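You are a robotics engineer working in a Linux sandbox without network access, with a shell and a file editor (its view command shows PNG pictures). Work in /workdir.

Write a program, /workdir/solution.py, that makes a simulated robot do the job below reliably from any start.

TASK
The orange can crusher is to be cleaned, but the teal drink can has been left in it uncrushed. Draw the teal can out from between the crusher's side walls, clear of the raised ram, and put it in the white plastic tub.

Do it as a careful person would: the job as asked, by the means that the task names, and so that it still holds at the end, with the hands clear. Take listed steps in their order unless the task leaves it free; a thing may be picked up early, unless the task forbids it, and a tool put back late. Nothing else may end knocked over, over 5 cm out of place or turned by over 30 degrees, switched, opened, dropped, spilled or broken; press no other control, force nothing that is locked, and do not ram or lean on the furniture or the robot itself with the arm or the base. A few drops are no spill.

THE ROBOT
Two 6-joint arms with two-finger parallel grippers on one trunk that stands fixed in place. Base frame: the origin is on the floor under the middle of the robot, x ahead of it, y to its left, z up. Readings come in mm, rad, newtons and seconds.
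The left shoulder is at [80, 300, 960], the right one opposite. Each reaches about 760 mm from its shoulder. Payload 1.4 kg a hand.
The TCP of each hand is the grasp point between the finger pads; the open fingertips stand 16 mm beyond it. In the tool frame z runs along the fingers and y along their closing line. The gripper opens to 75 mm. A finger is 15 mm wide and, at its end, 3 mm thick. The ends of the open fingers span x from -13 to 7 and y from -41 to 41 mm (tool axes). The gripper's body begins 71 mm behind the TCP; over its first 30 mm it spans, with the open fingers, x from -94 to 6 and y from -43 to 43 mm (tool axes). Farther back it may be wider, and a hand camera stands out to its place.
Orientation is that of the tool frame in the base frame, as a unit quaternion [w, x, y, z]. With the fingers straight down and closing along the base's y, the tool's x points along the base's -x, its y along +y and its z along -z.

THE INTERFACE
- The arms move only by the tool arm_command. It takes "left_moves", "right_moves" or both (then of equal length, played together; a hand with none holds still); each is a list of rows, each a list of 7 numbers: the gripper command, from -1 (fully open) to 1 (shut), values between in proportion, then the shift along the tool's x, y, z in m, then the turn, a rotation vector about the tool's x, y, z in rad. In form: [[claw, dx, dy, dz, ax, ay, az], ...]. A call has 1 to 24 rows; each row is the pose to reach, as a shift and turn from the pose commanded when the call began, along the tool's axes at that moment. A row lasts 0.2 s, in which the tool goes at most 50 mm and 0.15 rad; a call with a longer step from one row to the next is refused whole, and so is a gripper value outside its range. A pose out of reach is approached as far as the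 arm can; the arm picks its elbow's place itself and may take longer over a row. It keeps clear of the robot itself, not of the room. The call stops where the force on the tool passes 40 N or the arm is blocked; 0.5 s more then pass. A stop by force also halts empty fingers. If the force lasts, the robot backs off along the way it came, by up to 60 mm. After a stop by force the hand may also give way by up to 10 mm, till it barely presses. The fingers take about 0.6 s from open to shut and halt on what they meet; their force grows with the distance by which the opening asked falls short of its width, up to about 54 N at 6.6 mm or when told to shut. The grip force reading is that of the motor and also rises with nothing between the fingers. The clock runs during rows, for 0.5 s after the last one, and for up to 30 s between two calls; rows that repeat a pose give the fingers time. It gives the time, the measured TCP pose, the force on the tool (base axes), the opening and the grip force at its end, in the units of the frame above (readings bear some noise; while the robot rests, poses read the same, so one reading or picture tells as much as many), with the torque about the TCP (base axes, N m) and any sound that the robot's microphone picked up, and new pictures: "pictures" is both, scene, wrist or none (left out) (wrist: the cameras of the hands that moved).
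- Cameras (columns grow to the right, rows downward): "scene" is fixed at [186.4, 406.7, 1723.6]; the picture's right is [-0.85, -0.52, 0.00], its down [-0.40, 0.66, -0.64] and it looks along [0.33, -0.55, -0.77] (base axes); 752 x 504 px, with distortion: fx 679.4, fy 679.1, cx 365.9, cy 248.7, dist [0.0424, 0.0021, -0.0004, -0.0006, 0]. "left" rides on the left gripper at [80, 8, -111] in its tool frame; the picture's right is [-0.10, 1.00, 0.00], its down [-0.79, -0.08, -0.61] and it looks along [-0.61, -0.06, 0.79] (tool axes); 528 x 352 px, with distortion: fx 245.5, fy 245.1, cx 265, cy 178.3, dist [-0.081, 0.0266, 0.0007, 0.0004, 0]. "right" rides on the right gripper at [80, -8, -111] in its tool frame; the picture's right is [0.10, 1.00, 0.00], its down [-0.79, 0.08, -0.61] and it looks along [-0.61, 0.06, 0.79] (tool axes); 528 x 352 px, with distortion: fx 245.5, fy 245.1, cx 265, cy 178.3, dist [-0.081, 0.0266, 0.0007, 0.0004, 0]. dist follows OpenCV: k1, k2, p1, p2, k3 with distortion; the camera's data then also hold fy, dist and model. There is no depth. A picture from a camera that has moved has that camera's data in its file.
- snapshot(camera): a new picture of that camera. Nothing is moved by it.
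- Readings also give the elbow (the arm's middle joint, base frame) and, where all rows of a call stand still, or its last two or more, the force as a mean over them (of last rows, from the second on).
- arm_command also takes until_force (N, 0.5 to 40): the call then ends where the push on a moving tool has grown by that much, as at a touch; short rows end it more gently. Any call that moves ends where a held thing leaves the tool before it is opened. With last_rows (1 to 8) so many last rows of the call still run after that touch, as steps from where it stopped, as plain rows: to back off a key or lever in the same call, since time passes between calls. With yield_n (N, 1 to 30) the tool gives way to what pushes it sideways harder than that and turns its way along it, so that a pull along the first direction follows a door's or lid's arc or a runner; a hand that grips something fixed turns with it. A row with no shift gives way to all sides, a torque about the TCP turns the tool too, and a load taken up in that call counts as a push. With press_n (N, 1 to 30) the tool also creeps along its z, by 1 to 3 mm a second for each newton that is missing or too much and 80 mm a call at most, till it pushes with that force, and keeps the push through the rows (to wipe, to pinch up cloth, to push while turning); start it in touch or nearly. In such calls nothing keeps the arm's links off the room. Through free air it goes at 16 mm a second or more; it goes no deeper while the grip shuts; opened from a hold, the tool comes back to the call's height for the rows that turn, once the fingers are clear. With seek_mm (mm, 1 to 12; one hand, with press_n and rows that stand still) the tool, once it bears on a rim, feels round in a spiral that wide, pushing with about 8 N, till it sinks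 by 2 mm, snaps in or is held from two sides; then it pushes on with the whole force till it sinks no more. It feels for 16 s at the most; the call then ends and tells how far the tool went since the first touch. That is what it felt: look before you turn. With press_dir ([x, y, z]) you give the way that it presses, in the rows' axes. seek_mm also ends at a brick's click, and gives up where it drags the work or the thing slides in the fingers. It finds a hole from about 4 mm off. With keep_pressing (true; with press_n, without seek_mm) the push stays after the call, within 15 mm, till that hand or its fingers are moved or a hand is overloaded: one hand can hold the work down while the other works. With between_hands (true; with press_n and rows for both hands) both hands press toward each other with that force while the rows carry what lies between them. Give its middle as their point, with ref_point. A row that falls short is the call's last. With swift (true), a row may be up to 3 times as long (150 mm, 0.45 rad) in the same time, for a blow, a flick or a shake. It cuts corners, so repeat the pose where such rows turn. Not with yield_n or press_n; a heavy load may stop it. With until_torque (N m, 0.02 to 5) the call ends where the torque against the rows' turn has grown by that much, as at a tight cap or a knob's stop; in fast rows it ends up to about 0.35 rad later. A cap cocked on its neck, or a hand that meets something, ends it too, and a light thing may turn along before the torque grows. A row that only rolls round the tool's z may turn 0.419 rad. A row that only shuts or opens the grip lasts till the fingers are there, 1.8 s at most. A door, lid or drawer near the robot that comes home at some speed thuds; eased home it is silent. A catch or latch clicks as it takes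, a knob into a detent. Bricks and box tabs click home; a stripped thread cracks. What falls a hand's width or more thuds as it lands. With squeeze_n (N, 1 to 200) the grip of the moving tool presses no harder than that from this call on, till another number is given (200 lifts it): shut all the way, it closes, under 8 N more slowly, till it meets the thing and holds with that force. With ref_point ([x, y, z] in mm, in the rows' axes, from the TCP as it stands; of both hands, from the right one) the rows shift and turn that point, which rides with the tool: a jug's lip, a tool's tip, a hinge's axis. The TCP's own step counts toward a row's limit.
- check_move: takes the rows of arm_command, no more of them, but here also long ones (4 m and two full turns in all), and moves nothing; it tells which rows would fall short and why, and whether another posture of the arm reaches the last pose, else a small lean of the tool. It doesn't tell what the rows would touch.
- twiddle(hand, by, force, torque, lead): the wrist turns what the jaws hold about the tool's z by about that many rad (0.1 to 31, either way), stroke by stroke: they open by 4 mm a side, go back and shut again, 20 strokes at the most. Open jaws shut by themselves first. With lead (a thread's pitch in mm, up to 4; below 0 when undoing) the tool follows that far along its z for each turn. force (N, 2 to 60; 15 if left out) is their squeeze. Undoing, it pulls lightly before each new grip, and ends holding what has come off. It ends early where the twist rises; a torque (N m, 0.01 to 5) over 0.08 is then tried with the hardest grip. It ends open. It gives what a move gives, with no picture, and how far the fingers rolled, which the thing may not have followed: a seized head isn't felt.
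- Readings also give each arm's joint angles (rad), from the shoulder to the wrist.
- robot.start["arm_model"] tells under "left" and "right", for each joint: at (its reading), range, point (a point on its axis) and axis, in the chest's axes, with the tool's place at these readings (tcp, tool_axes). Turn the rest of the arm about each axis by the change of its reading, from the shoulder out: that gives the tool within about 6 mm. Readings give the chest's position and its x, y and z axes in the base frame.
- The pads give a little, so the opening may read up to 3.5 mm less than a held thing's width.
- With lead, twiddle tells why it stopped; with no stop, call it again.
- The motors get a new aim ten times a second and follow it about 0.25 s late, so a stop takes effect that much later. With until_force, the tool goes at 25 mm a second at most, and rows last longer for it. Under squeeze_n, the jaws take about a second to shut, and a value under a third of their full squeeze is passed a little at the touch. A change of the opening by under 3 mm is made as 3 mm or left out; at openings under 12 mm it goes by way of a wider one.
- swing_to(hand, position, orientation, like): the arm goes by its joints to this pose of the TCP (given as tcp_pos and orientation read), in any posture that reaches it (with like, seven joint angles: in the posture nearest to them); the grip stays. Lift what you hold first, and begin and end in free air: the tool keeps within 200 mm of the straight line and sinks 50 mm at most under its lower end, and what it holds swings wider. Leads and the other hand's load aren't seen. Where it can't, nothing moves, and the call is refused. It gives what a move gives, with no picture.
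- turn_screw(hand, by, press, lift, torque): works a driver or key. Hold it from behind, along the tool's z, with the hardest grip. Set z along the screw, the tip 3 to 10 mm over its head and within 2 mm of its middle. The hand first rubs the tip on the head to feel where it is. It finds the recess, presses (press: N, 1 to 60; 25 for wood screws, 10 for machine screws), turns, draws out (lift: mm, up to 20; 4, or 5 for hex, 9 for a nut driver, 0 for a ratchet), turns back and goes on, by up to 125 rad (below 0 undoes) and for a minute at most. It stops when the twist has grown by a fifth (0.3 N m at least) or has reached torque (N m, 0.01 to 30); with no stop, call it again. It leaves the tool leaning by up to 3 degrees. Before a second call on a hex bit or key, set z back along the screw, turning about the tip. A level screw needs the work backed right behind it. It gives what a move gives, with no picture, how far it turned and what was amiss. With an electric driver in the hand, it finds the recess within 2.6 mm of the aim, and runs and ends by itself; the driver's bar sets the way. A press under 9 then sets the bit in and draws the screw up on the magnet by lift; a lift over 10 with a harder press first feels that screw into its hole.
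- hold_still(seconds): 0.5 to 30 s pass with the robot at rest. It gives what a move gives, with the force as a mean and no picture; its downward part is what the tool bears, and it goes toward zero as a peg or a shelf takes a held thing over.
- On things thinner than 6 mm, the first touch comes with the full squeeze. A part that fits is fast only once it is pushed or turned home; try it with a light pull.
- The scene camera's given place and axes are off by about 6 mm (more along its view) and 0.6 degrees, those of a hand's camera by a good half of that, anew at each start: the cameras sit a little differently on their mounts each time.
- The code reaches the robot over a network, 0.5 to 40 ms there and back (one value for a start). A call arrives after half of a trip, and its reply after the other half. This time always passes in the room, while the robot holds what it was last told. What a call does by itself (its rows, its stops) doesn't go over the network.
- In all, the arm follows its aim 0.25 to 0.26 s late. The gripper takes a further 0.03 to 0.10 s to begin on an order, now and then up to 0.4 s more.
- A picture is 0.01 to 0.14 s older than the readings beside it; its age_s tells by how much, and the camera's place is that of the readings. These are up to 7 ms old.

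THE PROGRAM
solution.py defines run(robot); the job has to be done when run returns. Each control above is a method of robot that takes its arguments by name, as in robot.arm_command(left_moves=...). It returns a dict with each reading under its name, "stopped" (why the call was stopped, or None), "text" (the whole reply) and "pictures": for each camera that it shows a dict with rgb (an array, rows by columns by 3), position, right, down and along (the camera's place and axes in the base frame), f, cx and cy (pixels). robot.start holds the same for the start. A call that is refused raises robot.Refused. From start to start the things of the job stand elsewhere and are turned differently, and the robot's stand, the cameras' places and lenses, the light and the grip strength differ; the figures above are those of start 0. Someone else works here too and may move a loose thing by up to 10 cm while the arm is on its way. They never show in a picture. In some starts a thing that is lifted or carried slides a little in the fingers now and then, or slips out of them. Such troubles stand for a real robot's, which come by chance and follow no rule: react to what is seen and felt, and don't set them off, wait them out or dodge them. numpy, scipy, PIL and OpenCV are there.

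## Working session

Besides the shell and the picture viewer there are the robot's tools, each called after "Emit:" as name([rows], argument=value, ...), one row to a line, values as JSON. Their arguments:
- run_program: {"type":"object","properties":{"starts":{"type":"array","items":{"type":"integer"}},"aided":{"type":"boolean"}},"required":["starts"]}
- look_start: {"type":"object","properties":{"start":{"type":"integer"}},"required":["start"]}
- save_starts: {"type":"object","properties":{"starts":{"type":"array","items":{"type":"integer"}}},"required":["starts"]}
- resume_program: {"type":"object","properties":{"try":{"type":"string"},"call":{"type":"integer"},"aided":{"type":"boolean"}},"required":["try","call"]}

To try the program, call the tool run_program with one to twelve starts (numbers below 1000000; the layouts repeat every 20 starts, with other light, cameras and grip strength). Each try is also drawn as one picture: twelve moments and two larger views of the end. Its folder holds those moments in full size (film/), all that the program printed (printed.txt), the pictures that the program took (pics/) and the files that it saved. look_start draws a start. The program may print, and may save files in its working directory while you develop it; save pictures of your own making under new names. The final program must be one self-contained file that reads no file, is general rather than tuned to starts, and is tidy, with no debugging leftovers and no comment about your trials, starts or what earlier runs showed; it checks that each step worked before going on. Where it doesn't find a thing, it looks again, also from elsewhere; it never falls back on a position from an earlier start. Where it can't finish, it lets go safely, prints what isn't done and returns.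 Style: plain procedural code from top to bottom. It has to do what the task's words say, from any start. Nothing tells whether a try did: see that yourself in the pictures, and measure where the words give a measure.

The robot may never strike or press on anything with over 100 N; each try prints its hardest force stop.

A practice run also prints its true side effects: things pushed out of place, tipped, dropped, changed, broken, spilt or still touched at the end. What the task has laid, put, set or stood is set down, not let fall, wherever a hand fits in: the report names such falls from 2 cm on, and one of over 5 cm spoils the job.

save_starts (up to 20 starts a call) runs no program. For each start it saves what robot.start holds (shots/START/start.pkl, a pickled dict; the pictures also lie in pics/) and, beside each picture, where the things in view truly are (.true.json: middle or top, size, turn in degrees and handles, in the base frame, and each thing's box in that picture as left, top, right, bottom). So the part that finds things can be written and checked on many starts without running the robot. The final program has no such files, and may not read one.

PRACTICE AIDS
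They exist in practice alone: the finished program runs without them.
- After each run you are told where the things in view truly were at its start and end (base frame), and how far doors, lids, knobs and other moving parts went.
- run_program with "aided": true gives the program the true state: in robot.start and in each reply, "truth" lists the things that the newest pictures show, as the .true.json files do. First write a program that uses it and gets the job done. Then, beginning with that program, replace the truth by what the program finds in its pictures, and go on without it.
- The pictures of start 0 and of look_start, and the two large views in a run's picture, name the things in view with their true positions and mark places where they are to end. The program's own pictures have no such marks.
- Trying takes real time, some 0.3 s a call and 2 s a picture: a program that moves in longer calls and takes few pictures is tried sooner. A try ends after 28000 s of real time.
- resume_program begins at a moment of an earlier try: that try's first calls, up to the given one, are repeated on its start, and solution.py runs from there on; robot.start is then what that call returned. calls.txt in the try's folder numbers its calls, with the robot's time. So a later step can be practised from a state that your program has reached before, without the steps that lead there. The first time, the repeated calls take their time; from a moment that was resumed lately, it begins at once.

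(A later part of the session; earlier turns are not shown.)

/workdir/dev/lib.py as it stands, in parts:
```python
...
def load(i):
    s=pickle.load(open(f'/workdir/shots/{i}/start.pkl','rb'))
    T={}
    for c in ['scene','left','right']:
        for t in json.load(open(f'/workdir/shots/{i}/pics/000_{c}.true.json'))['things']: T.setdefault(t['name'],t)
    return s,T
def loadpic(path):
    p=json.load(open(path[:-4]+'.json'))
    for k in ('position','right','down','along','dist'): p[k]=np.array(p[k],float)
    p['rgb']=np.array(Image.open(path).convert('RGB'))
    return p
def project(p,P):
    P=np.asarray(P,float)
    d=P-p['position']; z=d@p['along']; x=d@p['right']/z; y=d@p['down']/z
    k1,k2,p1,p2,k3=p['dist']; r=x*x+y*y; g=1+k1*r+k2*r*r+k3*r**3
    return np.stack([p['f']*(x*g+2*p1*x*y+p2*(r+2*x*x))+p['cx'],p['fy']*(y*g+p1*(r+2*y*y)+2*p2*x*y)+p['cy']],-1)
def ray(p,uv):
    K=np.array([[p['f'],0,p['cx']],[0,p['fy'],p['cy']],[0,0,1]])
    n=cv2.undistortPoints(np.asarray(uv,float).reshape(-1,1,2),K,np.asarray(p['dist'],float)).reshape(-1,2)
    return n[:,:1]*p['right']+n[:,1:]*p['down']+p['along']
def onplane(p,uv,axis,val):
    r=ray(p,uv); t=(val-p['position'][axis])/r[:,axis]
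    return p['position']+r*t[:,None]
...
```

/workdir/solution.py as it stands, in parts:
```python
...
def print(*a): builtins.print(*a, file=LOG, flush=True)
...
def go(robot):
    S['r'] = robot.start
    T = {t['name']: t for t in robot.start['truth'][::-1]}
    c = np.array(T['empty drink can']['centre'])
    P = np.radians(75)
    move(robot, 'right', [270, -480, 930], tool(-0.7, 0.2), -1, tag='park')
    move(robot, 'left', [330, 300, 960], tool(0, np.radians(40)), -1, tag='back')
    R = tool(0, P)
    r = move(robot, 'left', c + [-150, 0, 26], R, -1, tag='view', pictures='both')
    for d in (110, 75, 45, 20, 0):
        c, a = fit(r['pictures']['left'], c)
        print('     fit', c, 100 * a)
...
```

View /workdir/dev/a.png

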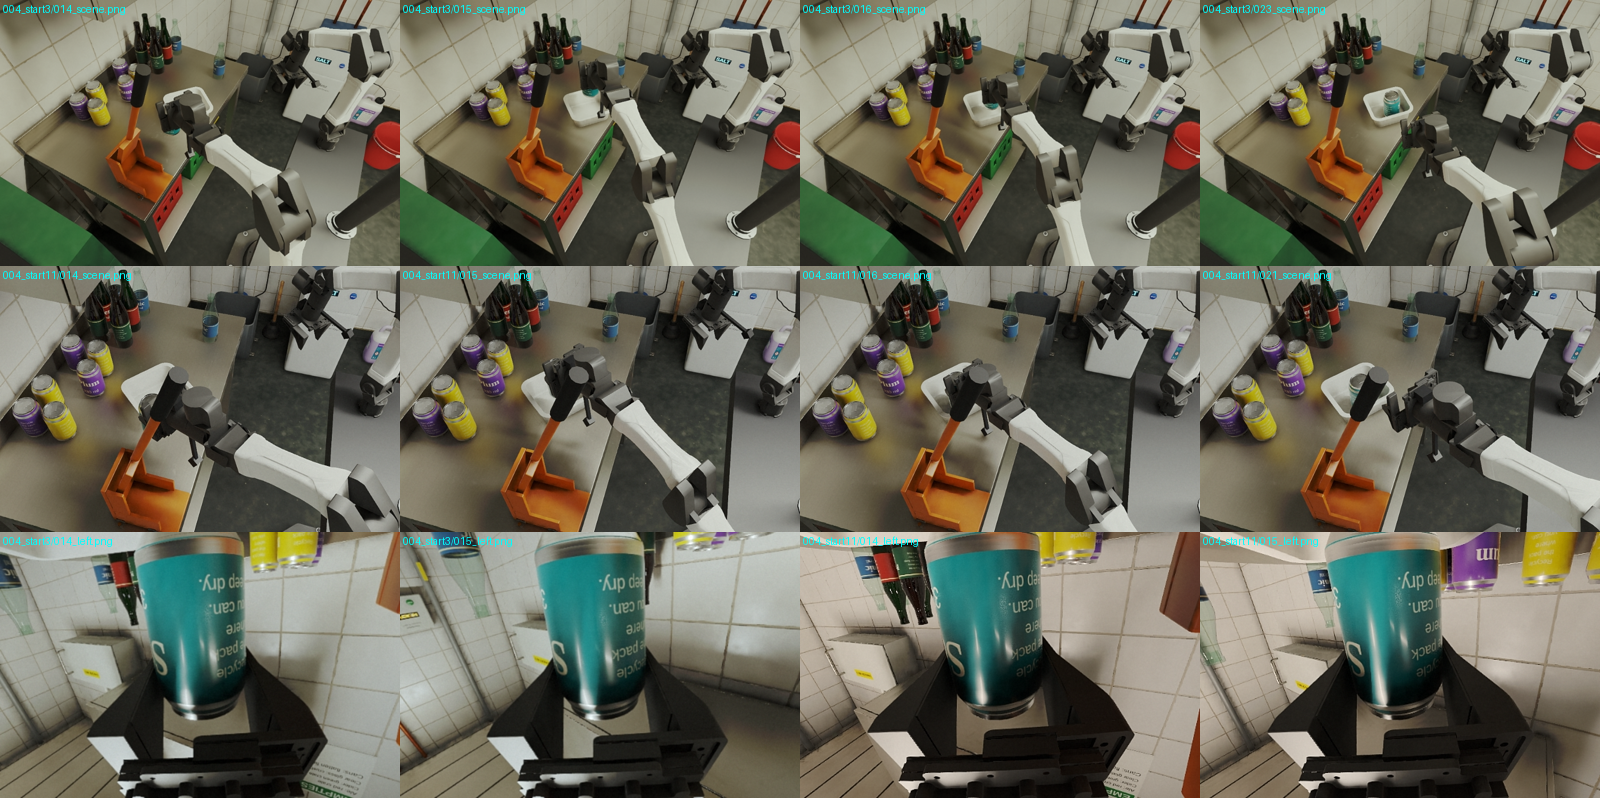

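```bash
cd /workdir; cat > dev/tub1.py <<'EOF'
import sys,glob,time,re; sys.path.insert(0,'/workdir/dev')
from lib import *
np.set_printoptions(precision=1,suppress=True,linewidth=200)
def rim_points(half,corner,count=72):
    a,b=half[0]-corner,half[1]-corner; pts=[];nrm=[]
    for k,(sx,sy) in enumerate(((1,1),(-1,1),(-1,-1),(1,-1))):
        for t in np.radians(90*k+np.arange(9,90,18)):
            n=np.array([np.cos(t),np.sin(t)]); pts.append(np.array([sx*a,sy*b])+corner*n); nrm.append(n)
    for t in np.linspace(-.9,.9,10):
        for s in (1,-1):
            pts+= [[s*half[0],t*b],[t*a,s*half[1]]]; nrm+=[[s,0],[0,s]]
    return np.array(pts),np.array(nrm,float)
def find_tub(p,half=(89,82),corner=32,z=945):
    cell=2.;pad=56
    xs=np.arange(440-pad*cell,800+pad*cell,cell); ys=np.arange(-420-pad*cell,120+pad*cell,cell)
    X,Y=np.meshgrid(xs,ys,indexing='ij')
    uv=project(p,np.stack([X,Y,np.full_like(X,z)],-1)).astype(np.float32)
    top=cv2.remap(cv2.GaussianBlur(p['rgb'],(0,0),0.6).astype(np.float32),uv[...,0],uv[...,1],cv2.INTER_LINEAR,borderMode=cv2.BORDER_CONSTANT,borderValue=(np.nan,)*3)
    pale=top.min(2); level=np.nanpercentile(pale,99)
    white=np.clip((pale/level-0.6)/0.2,0,1)*(pale>0.72*top.max(2))
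    def sh(im,d): return cv2.warpAffine(im,np.float32([[1,0,-d[1]],[0,1,-d[0]]]),im.shape[::-1])
    edges=[]
    for k in range(24):
        n=np.array([np.cos(k*np.pi/12),np.sin(k*np.pi/12)])*3.5/cell
        i,o=sh(pale,-n),sh(pale,n)
        edges.append(np.nan_to_num(np.clip((i-o)/(0.16*level),0,1)*sh(white.astype(np.float32),-n)).astype(np.float32))
    pts,nrm=rim_points(half,corner); H,W=len(xs)-2*pad,len(ys)-2*pad
    best=np.zeros((H,W),np.float32); by=np.zeros((H,W))
    for yaw in np.radians(np.arange(0,180,3)):
        c,s=np.cos(yaw),np.sin(yaw); q=np.rint(pts@[[c,s],[-s,c]]/cell).astype(int)+pad
        ks=np.rint((np.arctan2(nrm[:,1],nrm[:,0])+yaw)*12/np.pi).astype(int)%24
        sc=np.zeros((H,W),np.float32)
        for (i,j),k in zip(q,ks): sc+=edges[k][i:i+H,j:j+W]
        by[sc>best]=yaw; best=np.maximum(best,sc)
    best/=len(pts)
    i,j=np.unravel_index(best.argmax(),best.shape); sc=best[i,j]
    b2=best.copy(); b2[max(0,i-12):i+13,max(0,j-12):j+13]=0
    b3=best.copy(); b3[max(0,i-60):i+61,max(0,j-60):j+61]=0
    return np.array([xs[i+pad],ys[j+pad]]),by[i,j],sc,b2.max(),b3.max()
if __name__=='__main__':
  for i in range(20):
    s,T=load(i); t=T['food tub']
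    fs=sorted(glob.glob(f'runs/00[34]_start{i}/pics/*scene.png'))
    ps=[s['pictures']['scene']]+[loadpic(f) for f in (fs[1:2]+fs[-4:-1] if fs else [])]
    o=''
    for p in ps:
        t0=time.time(); c,y,sc,s2,s3=find_tub(p)
        e=c-t['centre'][:2]
        o+='| %3d %3d %3d %.2f %.2f %.2f '%(e[0],e[1],(np.degrees(y)-t['yaw']+90)%180-90,sc,s2,s3)
    print('%2d'%i,o)
  print(time.time()-t0)
EOF
python3 dev/tub1.py
```

```text
 0 |   9  -1   1 1.00 0.50 0.25 |   9  -1   1 1.00 0.50 0.25 |   9  -1   1 1.00 0.50 0.16 |   7  -1   1 0.72 0.38 0.15 |   9  -1   1 0.38 0.24 0.22 
 1 |  -8   3   0 0.97 0.44 0.20 |  -8   3   0 0.97 0.44 0.20 |  -8   3   0 0.68 0.44 0.21 | -78  71   0 0.38 0.37 0.23 | -10   5   0 0.40 0.32 0.32 
 2 | -36  41 -56 0.43 0.39 0.25 | -22   5   1 0.85 0.40 0.15 | -24   5   1 0.85 0.38 0.14 | -22   5   1 0.62 0.35 0.14 | -24   5   1 0.64 0.29 0.19 
 3 |  -1   1  -2 0.97 0.42 0.20 |  -1   1  -2 0.98 0.42 0.20 |  -1   1   1 0.63 0.27 0.20 |  -5  -1  -2 0.48 0.31 0.31 |  -3  -3   1 0.42 0.28 0.24 
 4 |  -4   7   0 0.93 0.42 0.19 |  -4   5   0 0.93 0.41 0.19 |  -4   7   3 0.62 0.32 0.21 |  -4   5   0 0.44 0.33 0.32 |  -2   5  -3 0.47 0.35 0.35 
 5 | -11   4   1 0.80 0.45 0.19 | -11   4   1 0.92 0.46 0.20 | -11   4   1 0.92 0.46 0.20 | -11   4   1 0.69 0.37 0.20 | -11   4   1 0.71 0.32 0.19 
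 6 |  -4  -4   0 0.68 0.34 0.27 |  -4  -4   0 0.99 0.38 0.17 |  -4  -4   0 0.99 0.38 0.17 |  -4  -4   0 0.78 0.35 0.22 |  -4  -4   0 0.75 0.31 0.25 
 7 |   6   5   0 0.98 0.38 0.33 |   6   5   0 0.98 0.38 0.34 |  10   3   0 0.81 0.43 0.30 |   6   5   0 0.49 0.34 0.29 |   6   5   0 0.60 0.31 0.29 
 8 |  -3  12   0 0.99 0.53 0.24 |  -3  12   0 0.99 0.53 0.20 |  -3  12   0 0.99 0.53 0.20 |  -3  12   0 0.99 0.53 0.20 |  -3  10   0 0.81 0.41 0.20 
 9 |   9 -18  -1 0.99 0.38 0.33 |   9 -18  -1 0.99 0.35 0.34 |   7 -18   2 0.66 0.35 0.30 |   9 -18   2 0.78 0.37 0.26 |   9 -18   2 0.62 0.35 0.24 
10 |  -5  -1  -2 0.52 0.27 0.21 |  -5  -1   1 0.89 0.40 0.20 |  -5  -1   1 0.89 0.39 0.20 |  -5  -1   1 0.67 0.37 0.23 |  -5  -1   1 0.68 0.36 0.29 
11 |  -7  -5   0 0.74 0.33 0.31 |  -7  -5   0 0.75 0.34 0.31 |  -9  -5  -3 0.53 0.27 0.27 |  -9  -7   0 0.34 0.27 0.27 |  -7  -5   0 0.43 0.31 0.31 
12 |  -2  -2  -1 0.91 0.40 0.30 |  -2  -2  -1 0.99 0.40 0.13 |  -2  -2  -1 0.99 0.40 0.14 |  -2  -2  -1 0.82 0.39 0.14 |  -2  -2  -1 0.76 0.37 0.26 
13 |   1  -6   1 0.99 0.50 0.23 |   1  -6   1 0.99 0.49 0.24 |   1  -6   1 0.75 0.39 0.24 |   1  -8   1 0.37 0.33 0.33 |   1  -8   1 0.46 0.33 0.33 
14 |  -1   2   0 1.00 0.40 0.20 
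15 |  -8   4   0 0.91 0.43 0.34 
16 |  -8  -5   1 0.56 0.29 0.27 
17 |   4   6   0 0.76 0.42 0.19 
18 |  -1  -6   1 0.79 0.35 0.28 
19 |   4   2  -1 0.98 0.36 0.36 
0.11715435981750488
```

```bash
cd /workdir; cat > dev/can1.py <<'EOF'
import sys,glob,time,re; sys.path.insert(0,'/workdir/dev')
from lib import *
from scipy import ndimage as ndi
def teal_mask(rgb,lo=0.05):
    r,g,b=np.moveaxis(cv2.GaussianBlur(rgb.astype(np.float32),(0,0),0.9),2,0)
    c=(g+b)/2-r
    return ((c>lo*(r+g+b+40))&(g-b<0.6*c+6)&(b-g<0.25*c+2)).astype(np.uint8)
if __name__=='__main__':
    ims=[]
    for i in range(20):
        s,T=load(i); fs=sorted(glob.glob(f'runs/00[34]_start{i}/pics/*scene.png'))
        p=s['pictures']['scene']; m=teal_mask(p['rgb'])
        u,v=project(p,T['empty drink can']['centre']).astype(int)
        im=p['rgb'].copy(); big=np.pad(im,((60,60),(60,60),(0,0))); mm=np.pad(m,60)
        a=cv2.resize(big[v+8:v+112,u+8:u+112],None,fx=3,fy=3,interpolation=cv2.INTER_CUBIC); b=cv2.resize(mm[v+8:v+112,u+8:u+112],None,fx=3,fy=3,interpolation=cv2.INTER_NEAREST)
        cv2.drawContours(a,cv2.findContours(b,cv2.RETR_LIST,cv2.CHAIN_APPROX_NONE)[0],-1,(255,0,255),1); cv2.putText(a,str(i),(5,20),0,.6,(0,255,255),1)
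        ims.append(a)
        n,lab,st,ce=cv2.connectedComponentsWithStats(cv2.morphologyEx(m,cv2.MORPH_OPEN,np.ones((2,2),np.uint8)))
        print(i,[(int(st[k,4]),onplane(p,ce[k],2,950)[0,:2].round().astype(int).tolist()) for k in range(1,n) if st[k,4]>25])
    Image.fromarray(np.vstack([np.hstack(ims[k:k+5]) for k in (0,5,10,15)])).save('dev/a.png')
EOF
python3 dev/can1.py
```

```text
0 [(44, [163, -764]), (37, [150, -764]), (127, [131, -758]), (579, [504, 180])]
1 [(32, [900, -318]), (273, [511, 172]), (1031, [484, 181])]
2 [(746, [478, 218]), (40, [525, 267]), (31, [241, 85]), (39, [240, 46]), (40, [231, -42]), (37, [813, -471]), (57, [196, -103]), (57, [555, -392]), (27, [297, -444]), (27, [278, -450])]
3 [(85, [874, -524]), (48, [609, -459]), (62, [-8, -429]), (56, [1, -395]), (417, [549, 178])]
4 [(200, [830, -526]), (84, [906, -321]), (39, [890, -345]), (1468, [498, 189])]
5 [(72, [682, 488]), (57, [639, 493]), (312, [541, 322]), (71, [643, 321]), (85, [663, 322]), (50, [686, 327]), (29, [885, 285]), (41, [670, 284]), (37, [725, 282]), (33, [760, 267]), (989, [684, 226]), (154, [841, 220]), (31, [638, 255]), (28, [800, 239]), (1237, [494, 175]), (26, [761, 213])]
6 [(1396, [498, 114]), (207, [378, 5]), (126, [387, -9]), (50, [353, -12])]
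7 [(28, [821, -515]), (106, [573, -459]), (52, [120, -407]), (116, [497, 187])]
8 [(35, [950, 349]), (32, [925, 300]), (32, [786, 305]), (38, [710, 291]), (1072, [552, 233])]
9 [(46, [570, -488]), (67, [854, -561]), (49, [210, -334]), (26, [822, -361]), (109, [863, -355]), (98, [817, -308]), (87, [490, 156]), (74, [534, 185])]
10 [(72, [510, 218]), (627, [500, 159])]
11 [(127, [878, -531]), (94, [599, -465]), (245, [942, -330]), (40, [834, -306]), (557, [547, 175])]
12 [(61, [668, 507]), (35, [625, 507]), (28, [564, 322]), (37, [580, 282]), (1312, [501, 164]), (61, [376, 250]), (453, [342, 51]), (1154, [389, 16])]
13 [(254, [835, -488]), (34, [897, -307]), (892, [501, 225])]
14 [(63, [542, 285]), (434, [551, 221])]
15 [(174, [274, -700]), (37, [155, -426]), (30, [172, -389]), (51, [552, -458]), (217, [890, -322]), (108, [484, 182])]
16 [(91, [513, 177]), (762, [496, 110])]
17 [(724, [509, 177]), (73, [572, -451])]
18 [(830, [504, 214]), (1172, [373, -37]), (271, [794, -305]), (73, [927, -373]), (64, [872, -407]), (184, [569, -413]), (37, [532, -416])]
19 [(34, [207, -415]), (74, [558, -510]), (56, [849, -385]), (28, [814, -330]), (102, [499, 133]), (206, [515, 147])]
```

View /workdir/dev/a.png

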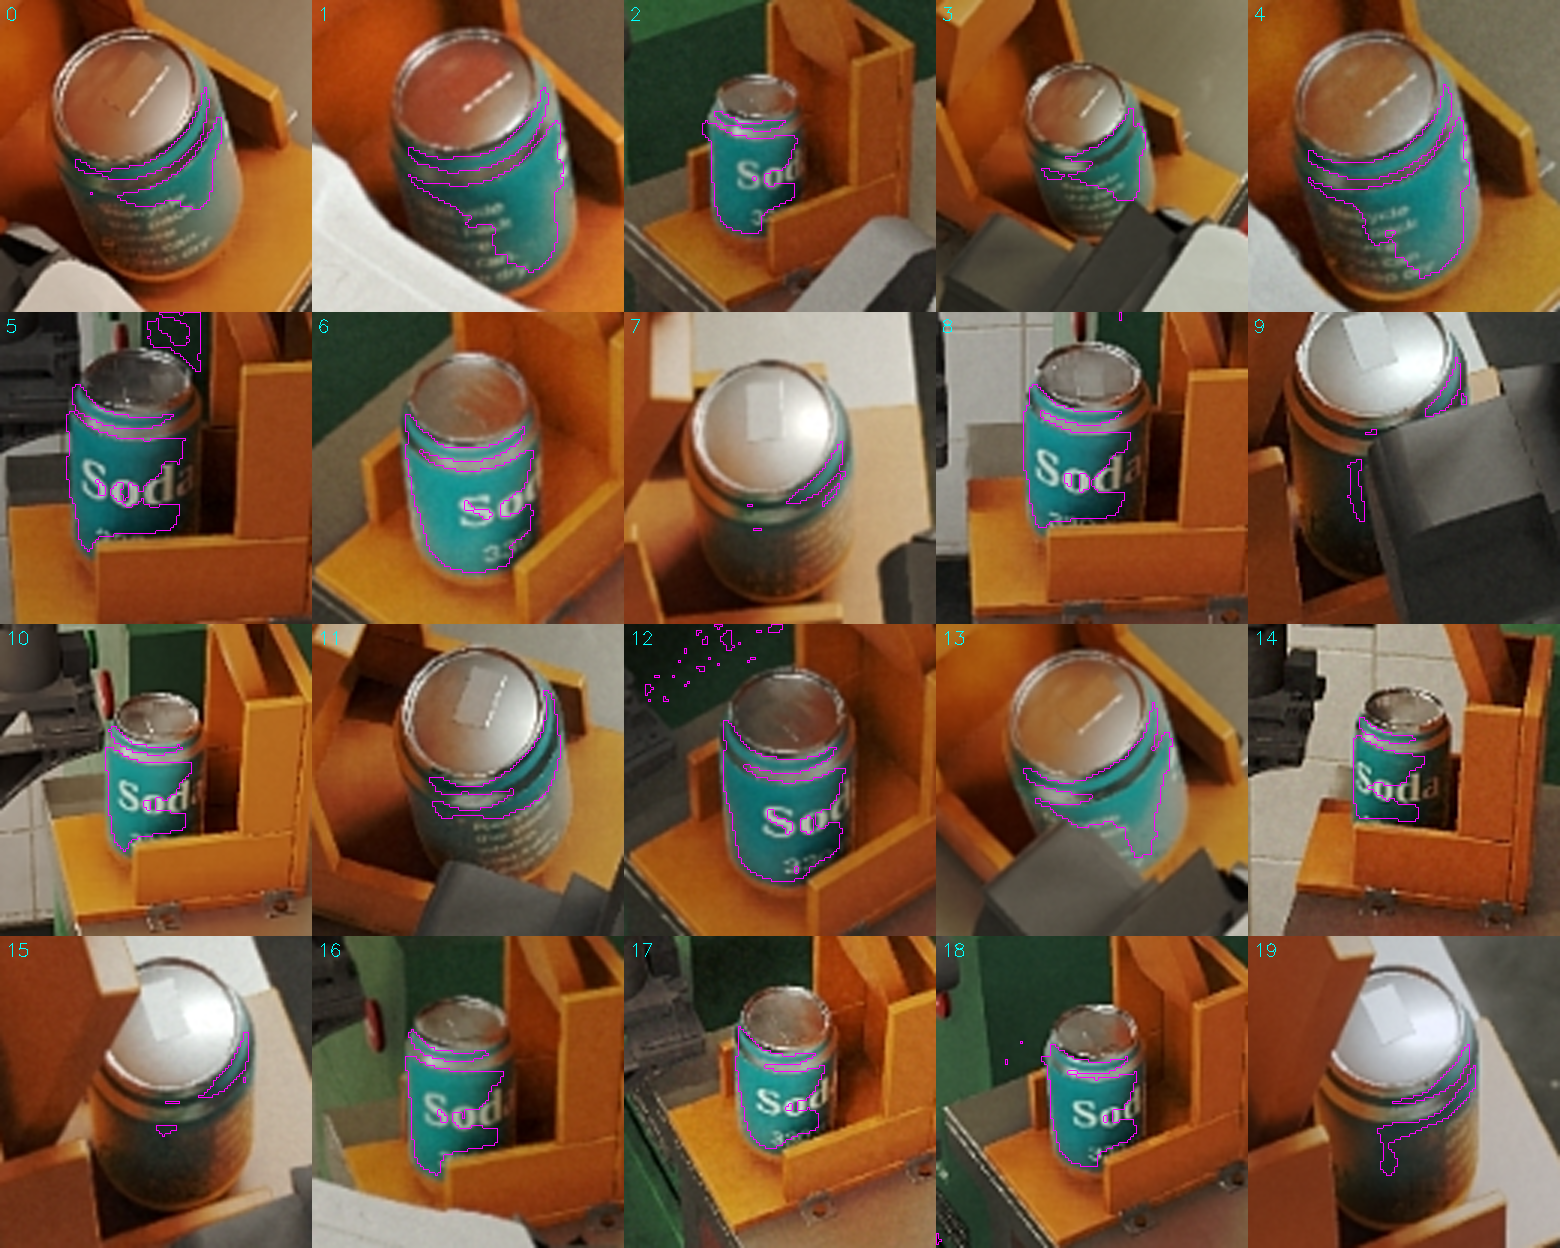

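```bash
cd /workdir; cat > dev/cr1.py <<'EOF'
import sys,glob,time,re,itertools; sys.path.insert(0,'/workdir/dev')
from lib import *
from tub1 import find_tub
from scipy.spatial.transform import Rotation as Ro
import fit2
from scipy.optimize import least_squares
np.set_printoptions(precision=1,suppress=True,linewidth=200)
def orange(rgb):
    r,g,b=np.moveaxis(cv2.GaussianBlur(rgb.astype(np.float32),(0,0),0.7),2,0)
    return (r-b>0.56*r+4)&(g-b>0.12*(r-b))&(g-b<0.68*(r-b))
def box(x,y,z): return np.array(list(itertools.product(x,y,z)),float)
def parts(q):
    f,bk,w,wx,wz,cx,cz,t,rw,rl,rt=q
    L=Ro.from_euler('y',-20,degrees=True).as_matrix(); pv=np.array([65,0,127])
    P=[box((f,bk),(-w,w),(-10,0)),box((bk-10,bk),(-w,w),(0,cz))]
    for s in (1,-1): P+=[box((wx,bk),(s*w,s*(w-t)),(0,wz)),box((cx,bk),(s*w,s*(w-t)),(0,cz))]
    P+=[box((-rt,rt),(-rw,rw),(0,rl))@L.T+pv,box((-7,7),(-7,7),(rl,270))@L.T+pv]
    return P
def render(p,P,c,Q=np.eye(3)):
    m=np.zeros(p['rgb'].shape[:2],np.uint8)
    for b in P: cv2.fillConvexPoly(m,cv2.convexHull(np.rint(project(p,b@Q.T+c)*16).astype(np.int32)),1,shift=4)
    return m
def search(fn,x,steps,dims):
    x=np.array(x,float); best=fn(x)
    for st in steps:
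        go=True
        while go:
            go=False
            for d in dims:
                for s in (1,-1):
                    y=x.copy(); y[d]+=s*st; v=fn(y)
                    if v>best: best,x,go=v,y,True
    return x,best
if __name__=='__main__':
    q=np.array([-65,95,54,-25,50,43,150,7,32,108,7.])
    D=[]
    for i in range(20):
        s,T=load(i); fs=sorted(glob.glob(f'runs/00[34]_start{i}/pics/*scene.png'))
        p=loadpic(fs[-1]) if fs and i not in (0,8) else s['pictures']['scene']
        D.append([p,np.where(orange(p['rgb']),1,-.7).astype(np.float32),np.array(T['empty drink can']['centre'][:2]+[890.]),np.eye(3),T,i])
    H=[]
    for i in (1,2,3,4,5,6,7,9,10,11,12,13):
        p=loadpic(sorted(glob.glob(f'runs/004_start{i}/pics/*left.png'))[2])
        v=[np.array([float(x) for x in re.findall(r'-?\d+\.?\d*',l)]) for l in open(f'runs/004_start{i}/log.txt') if 'fit' in l][1]
        a=v[3:]/100; Q=Ro.from_rotvec(np.cross([0,0,1],a)).as_matrix(); w=np.where(orange(p['rgb']),1,-.7).astype(np.float32)
        w[render(p,[np.array([[34*np.cos(t),34*np.sin(t),z] for t in np.arange(0,6.3,.3) for z in (0,115)])],v[:3]-57.5*a,Q)>0]=0
        H.append([p,w,v[:3]-57.5*a,Q,v[:3]-57.5*a,i])
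    for it in range(3):
        P=parts(q)
        for d in D: d[2],_=search(lambda c:(d[1]*render(d[0],P,c)).sum(),d[2],(4,2,1),(0,1))
        q,_=search(lambda q:sum((d[1]*render(d[0],parts(q),d[2],d[3])).sum()*(1 if len(d[0]['rgb'])>400 else 2) for d in D+H),q,(2,1),range(len(q)))
        print(q)
    for d in D:
        T=d[4]; e=d[2][:2]-T['empty drink can']['centre'][:2]; c=find_tub(d[0])[0]-T['food tub']['centre'][:2]
        print(d[5],e,c,c-e,end=' ; ')
    print()
    for d in H:
        c,_=search(lambda c:(d[1]*render(d[0],parts(q),c,d[3])).sum(),d[2],(4,2,1),(0,1)); print(d[5],(c-d[4])[:2],end=' ; ')
    ims=[]
    for d in [D[k] for k in (0,2,7,9,12,14)]+H[:2]:
        p=d[0]; im=p['rgb'].copy(); im[d[1]>0]//=2
        cv2.drawContours(im,cv2.findContours(render(p,parts(q),d[2],d[3]),cv2.RETR_LIST,cv2.CHAIN_APPROX_NONE)[0],-1,(0,255,255),1)
        u,v=project(p,d[2]+[20,0,90]).astype(int); ims.append(cv2.resize(np.pad(im,((140,140),(140,140),(0,0)))[v:v+280,u:u+280],(350,350)))
    Image.fromarray(np.vstack([np.hstack(ims[:4]),np.hstack(ims[4:])])).save('dev/a.png')
EOF
time python3 dev/cr1.py
```

```text
[-68.  95.  54. -26.  48.  46. 147.   2.  39. 105.   7.]
[-68.  95.  54. -26.  48.  46. 147.   2.  39. 105.   7.]
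[-68.  95.  54. -26.  48.  46. 147.   2.  39. 105.   7.]
0 [6. 1.] [ 9. -1.] [ 3. -2.] ; 1 [-7. -1.] [-8.  3.] [-1.  4.] ; 2 [-20.   4.] [-22.   5.] [-2.  1.] ; 3 [2. 0.] [-1.  1.] [-3.  1.] ; 4 [3. 7.] [-2.  7.] [-5.  0.] ; 5 [-12.   3.] [-11.   4.] [1. 1.] ; 6 [3. 1.] [-4. -4.] [-7. -5.] ; 7 [5. 5.] [6. 5.] [1. 0.] ; 8 [-4. 12.] [-3. 12.] [1. 0.] ; 9 [  5. -15.] [  9. -18.] [ 4. -3.] ; 10 [-6. -6.] [-5. -1.] [1. 5.] ; 11 [-4. -7.] [-7. -5.] [-3.  2.] ; 12 [2. 0.] [-2. -2.] [-4. -2.] ; 13 [ 4. -6.] [ 3. -8.] [-1. -2.] ; 14 [-4.  0.] [-1.  2.] [3. 2.] ; 15 [-6.  0.] [-8.  4.] [-2.  4.] ; 16 [-6. -1.] [-8. -5.] [-2. -4.] ; 17 [ 7. 10.] [4. 6.] [-3. -4.] ; 18 [ 0. -4.] [-1. -6.] [-1. -2.] ; 19 [3. 4.] [4. 2.] [ 1. -2.] ; 
1 [0. 0.] ; 2 [-2.  0.] ; 3 [0. 0.] ; 4 [0. 1.] ; 5 [0. 0.] ; 6 [0. 0.] ; 7 [2. 0.] ; 9 [0. 0.] ; 10 [-1.  1.] ; 11 [0. 0.] ; 12 [-5. -1.] ; 13 [-2.  0.] ; 
real	0m5.846s
user	0m5.980s
sys	0m0.380s
```

View /workdir/dev/a.png

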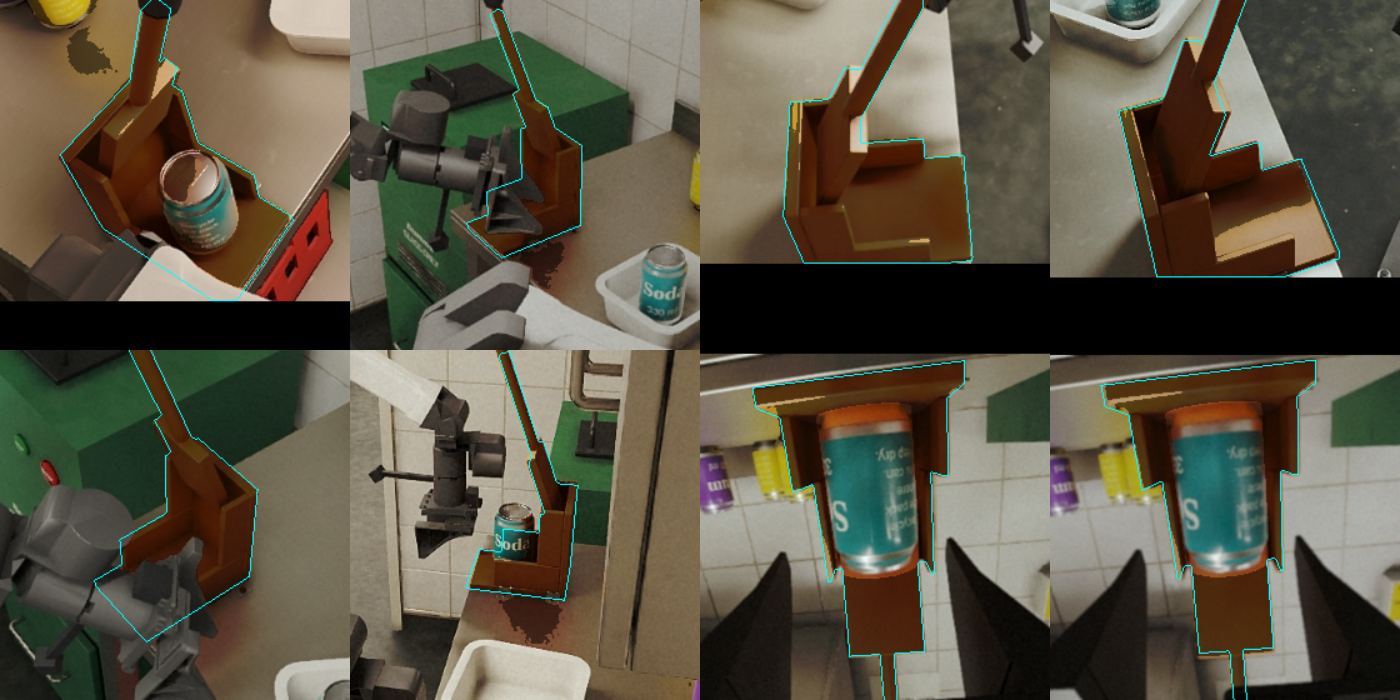

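```bash
cd /workdir; cat > dev/tip1.py <<'EOF'
import sys,glob,time,re; sys.path.insert(0,'/workdir/dev')
from lib import *
from scipy import ndimage as ndi
from scipy.optimize import least_squares
np.set_printoptions(precision=1,suppress=True,linewidth=200)
def toolcam(p,hand='left'):
    s=1 if hand=='left' else -1
    q=dict(p); q['position']=np.array([80,8*s,-111.]); A=np.array([[-.1*s,1,0],[-.79,-.08*s,-.61],[-.61,-.06*s,.79]])
    u,_,v=np.linalg.svd(A); q['right'],q['down'],q['along']=u@v
    return q
def tip(p,uv):
    u,v=np.rint(uv).astype(int); k=4
    w=cv2.resize(p['rgb'][v-22:v+23,u-18:u+19].max(2),None,fx=k,fy=k,interpolation=cv2.INTER_CUBIC).astype(float)
    lo,hi=np.percentile(w[-12*k:],8),np.median(w[:12*k])
    lab,n=ndi.label(ndi.binary_opening(w<(lo+hi)/2,iterations=4))
    ids=np.bincount(lab[-1],minlength=n+1); ids[0]=0
    ys,xs=np.nonzero(lab==ids.argmax()); s=ys<ys.min()+3*k
    return np.array([xs[s].mean(),ys[s].mean()]+np.array(.5))/k-.5+[u-18,v-22],lo,hi
if __name__=='__main__':
  out=[]
  for d in sorted(glob.glob('runs/00[34]_start*'),key=lambda s:int(s.split('start')[1])):
    fs=sorted(glob.glob(d+'/pics/*left.png')); p=toolcam(loadpic(fs[1]))
    T=np.array([[5,-38,16],[5,38,16.]]); uv=project(p,T)
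    t=[tip(p,x) for x in uv]; m=np.array([x[0] for x in t])
    r=ray(p,m); r/=np.linalg.norm(r,axis=1)[:,None]
    s=least_squares(lambda e:(project(p,T+e)-m).ravel(),np.zeros(3))
    L=open(d+('/log.txt' if '004' in d else '/printed.txt')).read().split('\n')
    y1=float(re.findall(r'-?\d+\.?\d*',[l for l in L if 'in hand' in l][2])[1])
    print(d[9:],p['f'],m.ravel(),s.x,s.fun.round(1),'y1',y1,[(int(x[1]),int(x[2])) for x in t]); out.append(np.r_[s.x,y1])
  out=np.array(out); print(out.mean(0),out.std(0),np.std(out[:,1]-out[:,3]))
EOF
python3 dev/tip1.py
```

```text
start0 245.5 [200.9 158.  326.3 147. ] [-2.1 -1.1 -1.1] [-0.  -0.1  0.   0.1] y1 -0.6 [(34, 211), (32, 211)]
start1 245.5 [198.4 159.7 333.  148.5] [  2.4   0.6 -10.3] [ 0.   0.1 -0.  -0.1] y1 -0.2 [(28, 187), (24, 188)]
start2 245.5 [199.8 157.  328.6 145.8] [ 0.5 -0.4 -4.1] [-0.  -0.1  0.   0.1] y1 -1.7 [(23, 171), (22, 179)]
start3 245.5 [199.9 158.1 329.3 147.7] [ 0.1 -0.3 -5.1] [ 0.   0.4 -0.  -0.4] y1 -1.4 [(29, 183), (27, 197)]
start4 245.5 [200.5 155.1 331.  143.8] [ 2.3  0.6 -4.9] [ 0.  0. -0. -0.] y1 0.7 [(30, 188), (28, 194)]
start5 245.5 [195.2 152.6 324.4 142.1] [ 2.9 -2.8 -3. ] [ 0.   0.4 -0.  -0.4] y1 -3.9 [(24, 173), (18, 176)]
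start6 245.5 [203.9 154.8 331.7 144.8] [ 0.3  1.7 -2.3] [ 0.   0.5 -0.  -0.5] y1 -0.1 [(25, 181), (23, 185)]
start7 245.5 [200.3 157.  327.5 146.3] [-0.6 -0.7 -2.6] [ 0.   0.1 -0.  -0.1] y1 -2.1 [(36, 205), (32, 210)]
start8 245.5 [198.1 157.8 329.8 145.6] [ 2.1 -0.5 -7. ] [-0.  -0.4  0.   0.4] y1 -1.5 [(22, 172), (21, 177)]
start9 245.5 [196.  155.8 325.1 145.2] [ 1.3 -2.5 -4.1] [ 0.   0.3 -0.  -0.3] y1 -2.3 [(26, 185), (22, 186)]
start10 245.5 [195.2 159.3 331.5 148.6] [  3.5  -0.6 -11.7] [ 0.   0.5 -0.  -0.4] y1 -1.8 [(34, 193), (35, 200)]
start11 245.5 [189.7 147.8 326.5 135.6] [ 9.7 -3.  -8.3] [-0. -0.  0.  0.] y1 -2.3 [(47, 197), (20, 190)]
start12 245.5 [194.  155.3 322.3 144.4] [ 1.4 -4.  -3.2] [ 0.   0.1 -0.  -0.1] y1 -4.2 [(30, 192), (24, 198)]
start13 245.5 [206.3 155.8 338.1 144.3] [ 2.2  4.4 -6.2] [-0.  -0.1  0.   0.1] y1 4.8 [(27, 185), (46, 188)]
[ 1.9 -0.6 -5.3 -1.2] [2.6 2.1 3.  2.1] 0.7853450092972891
```

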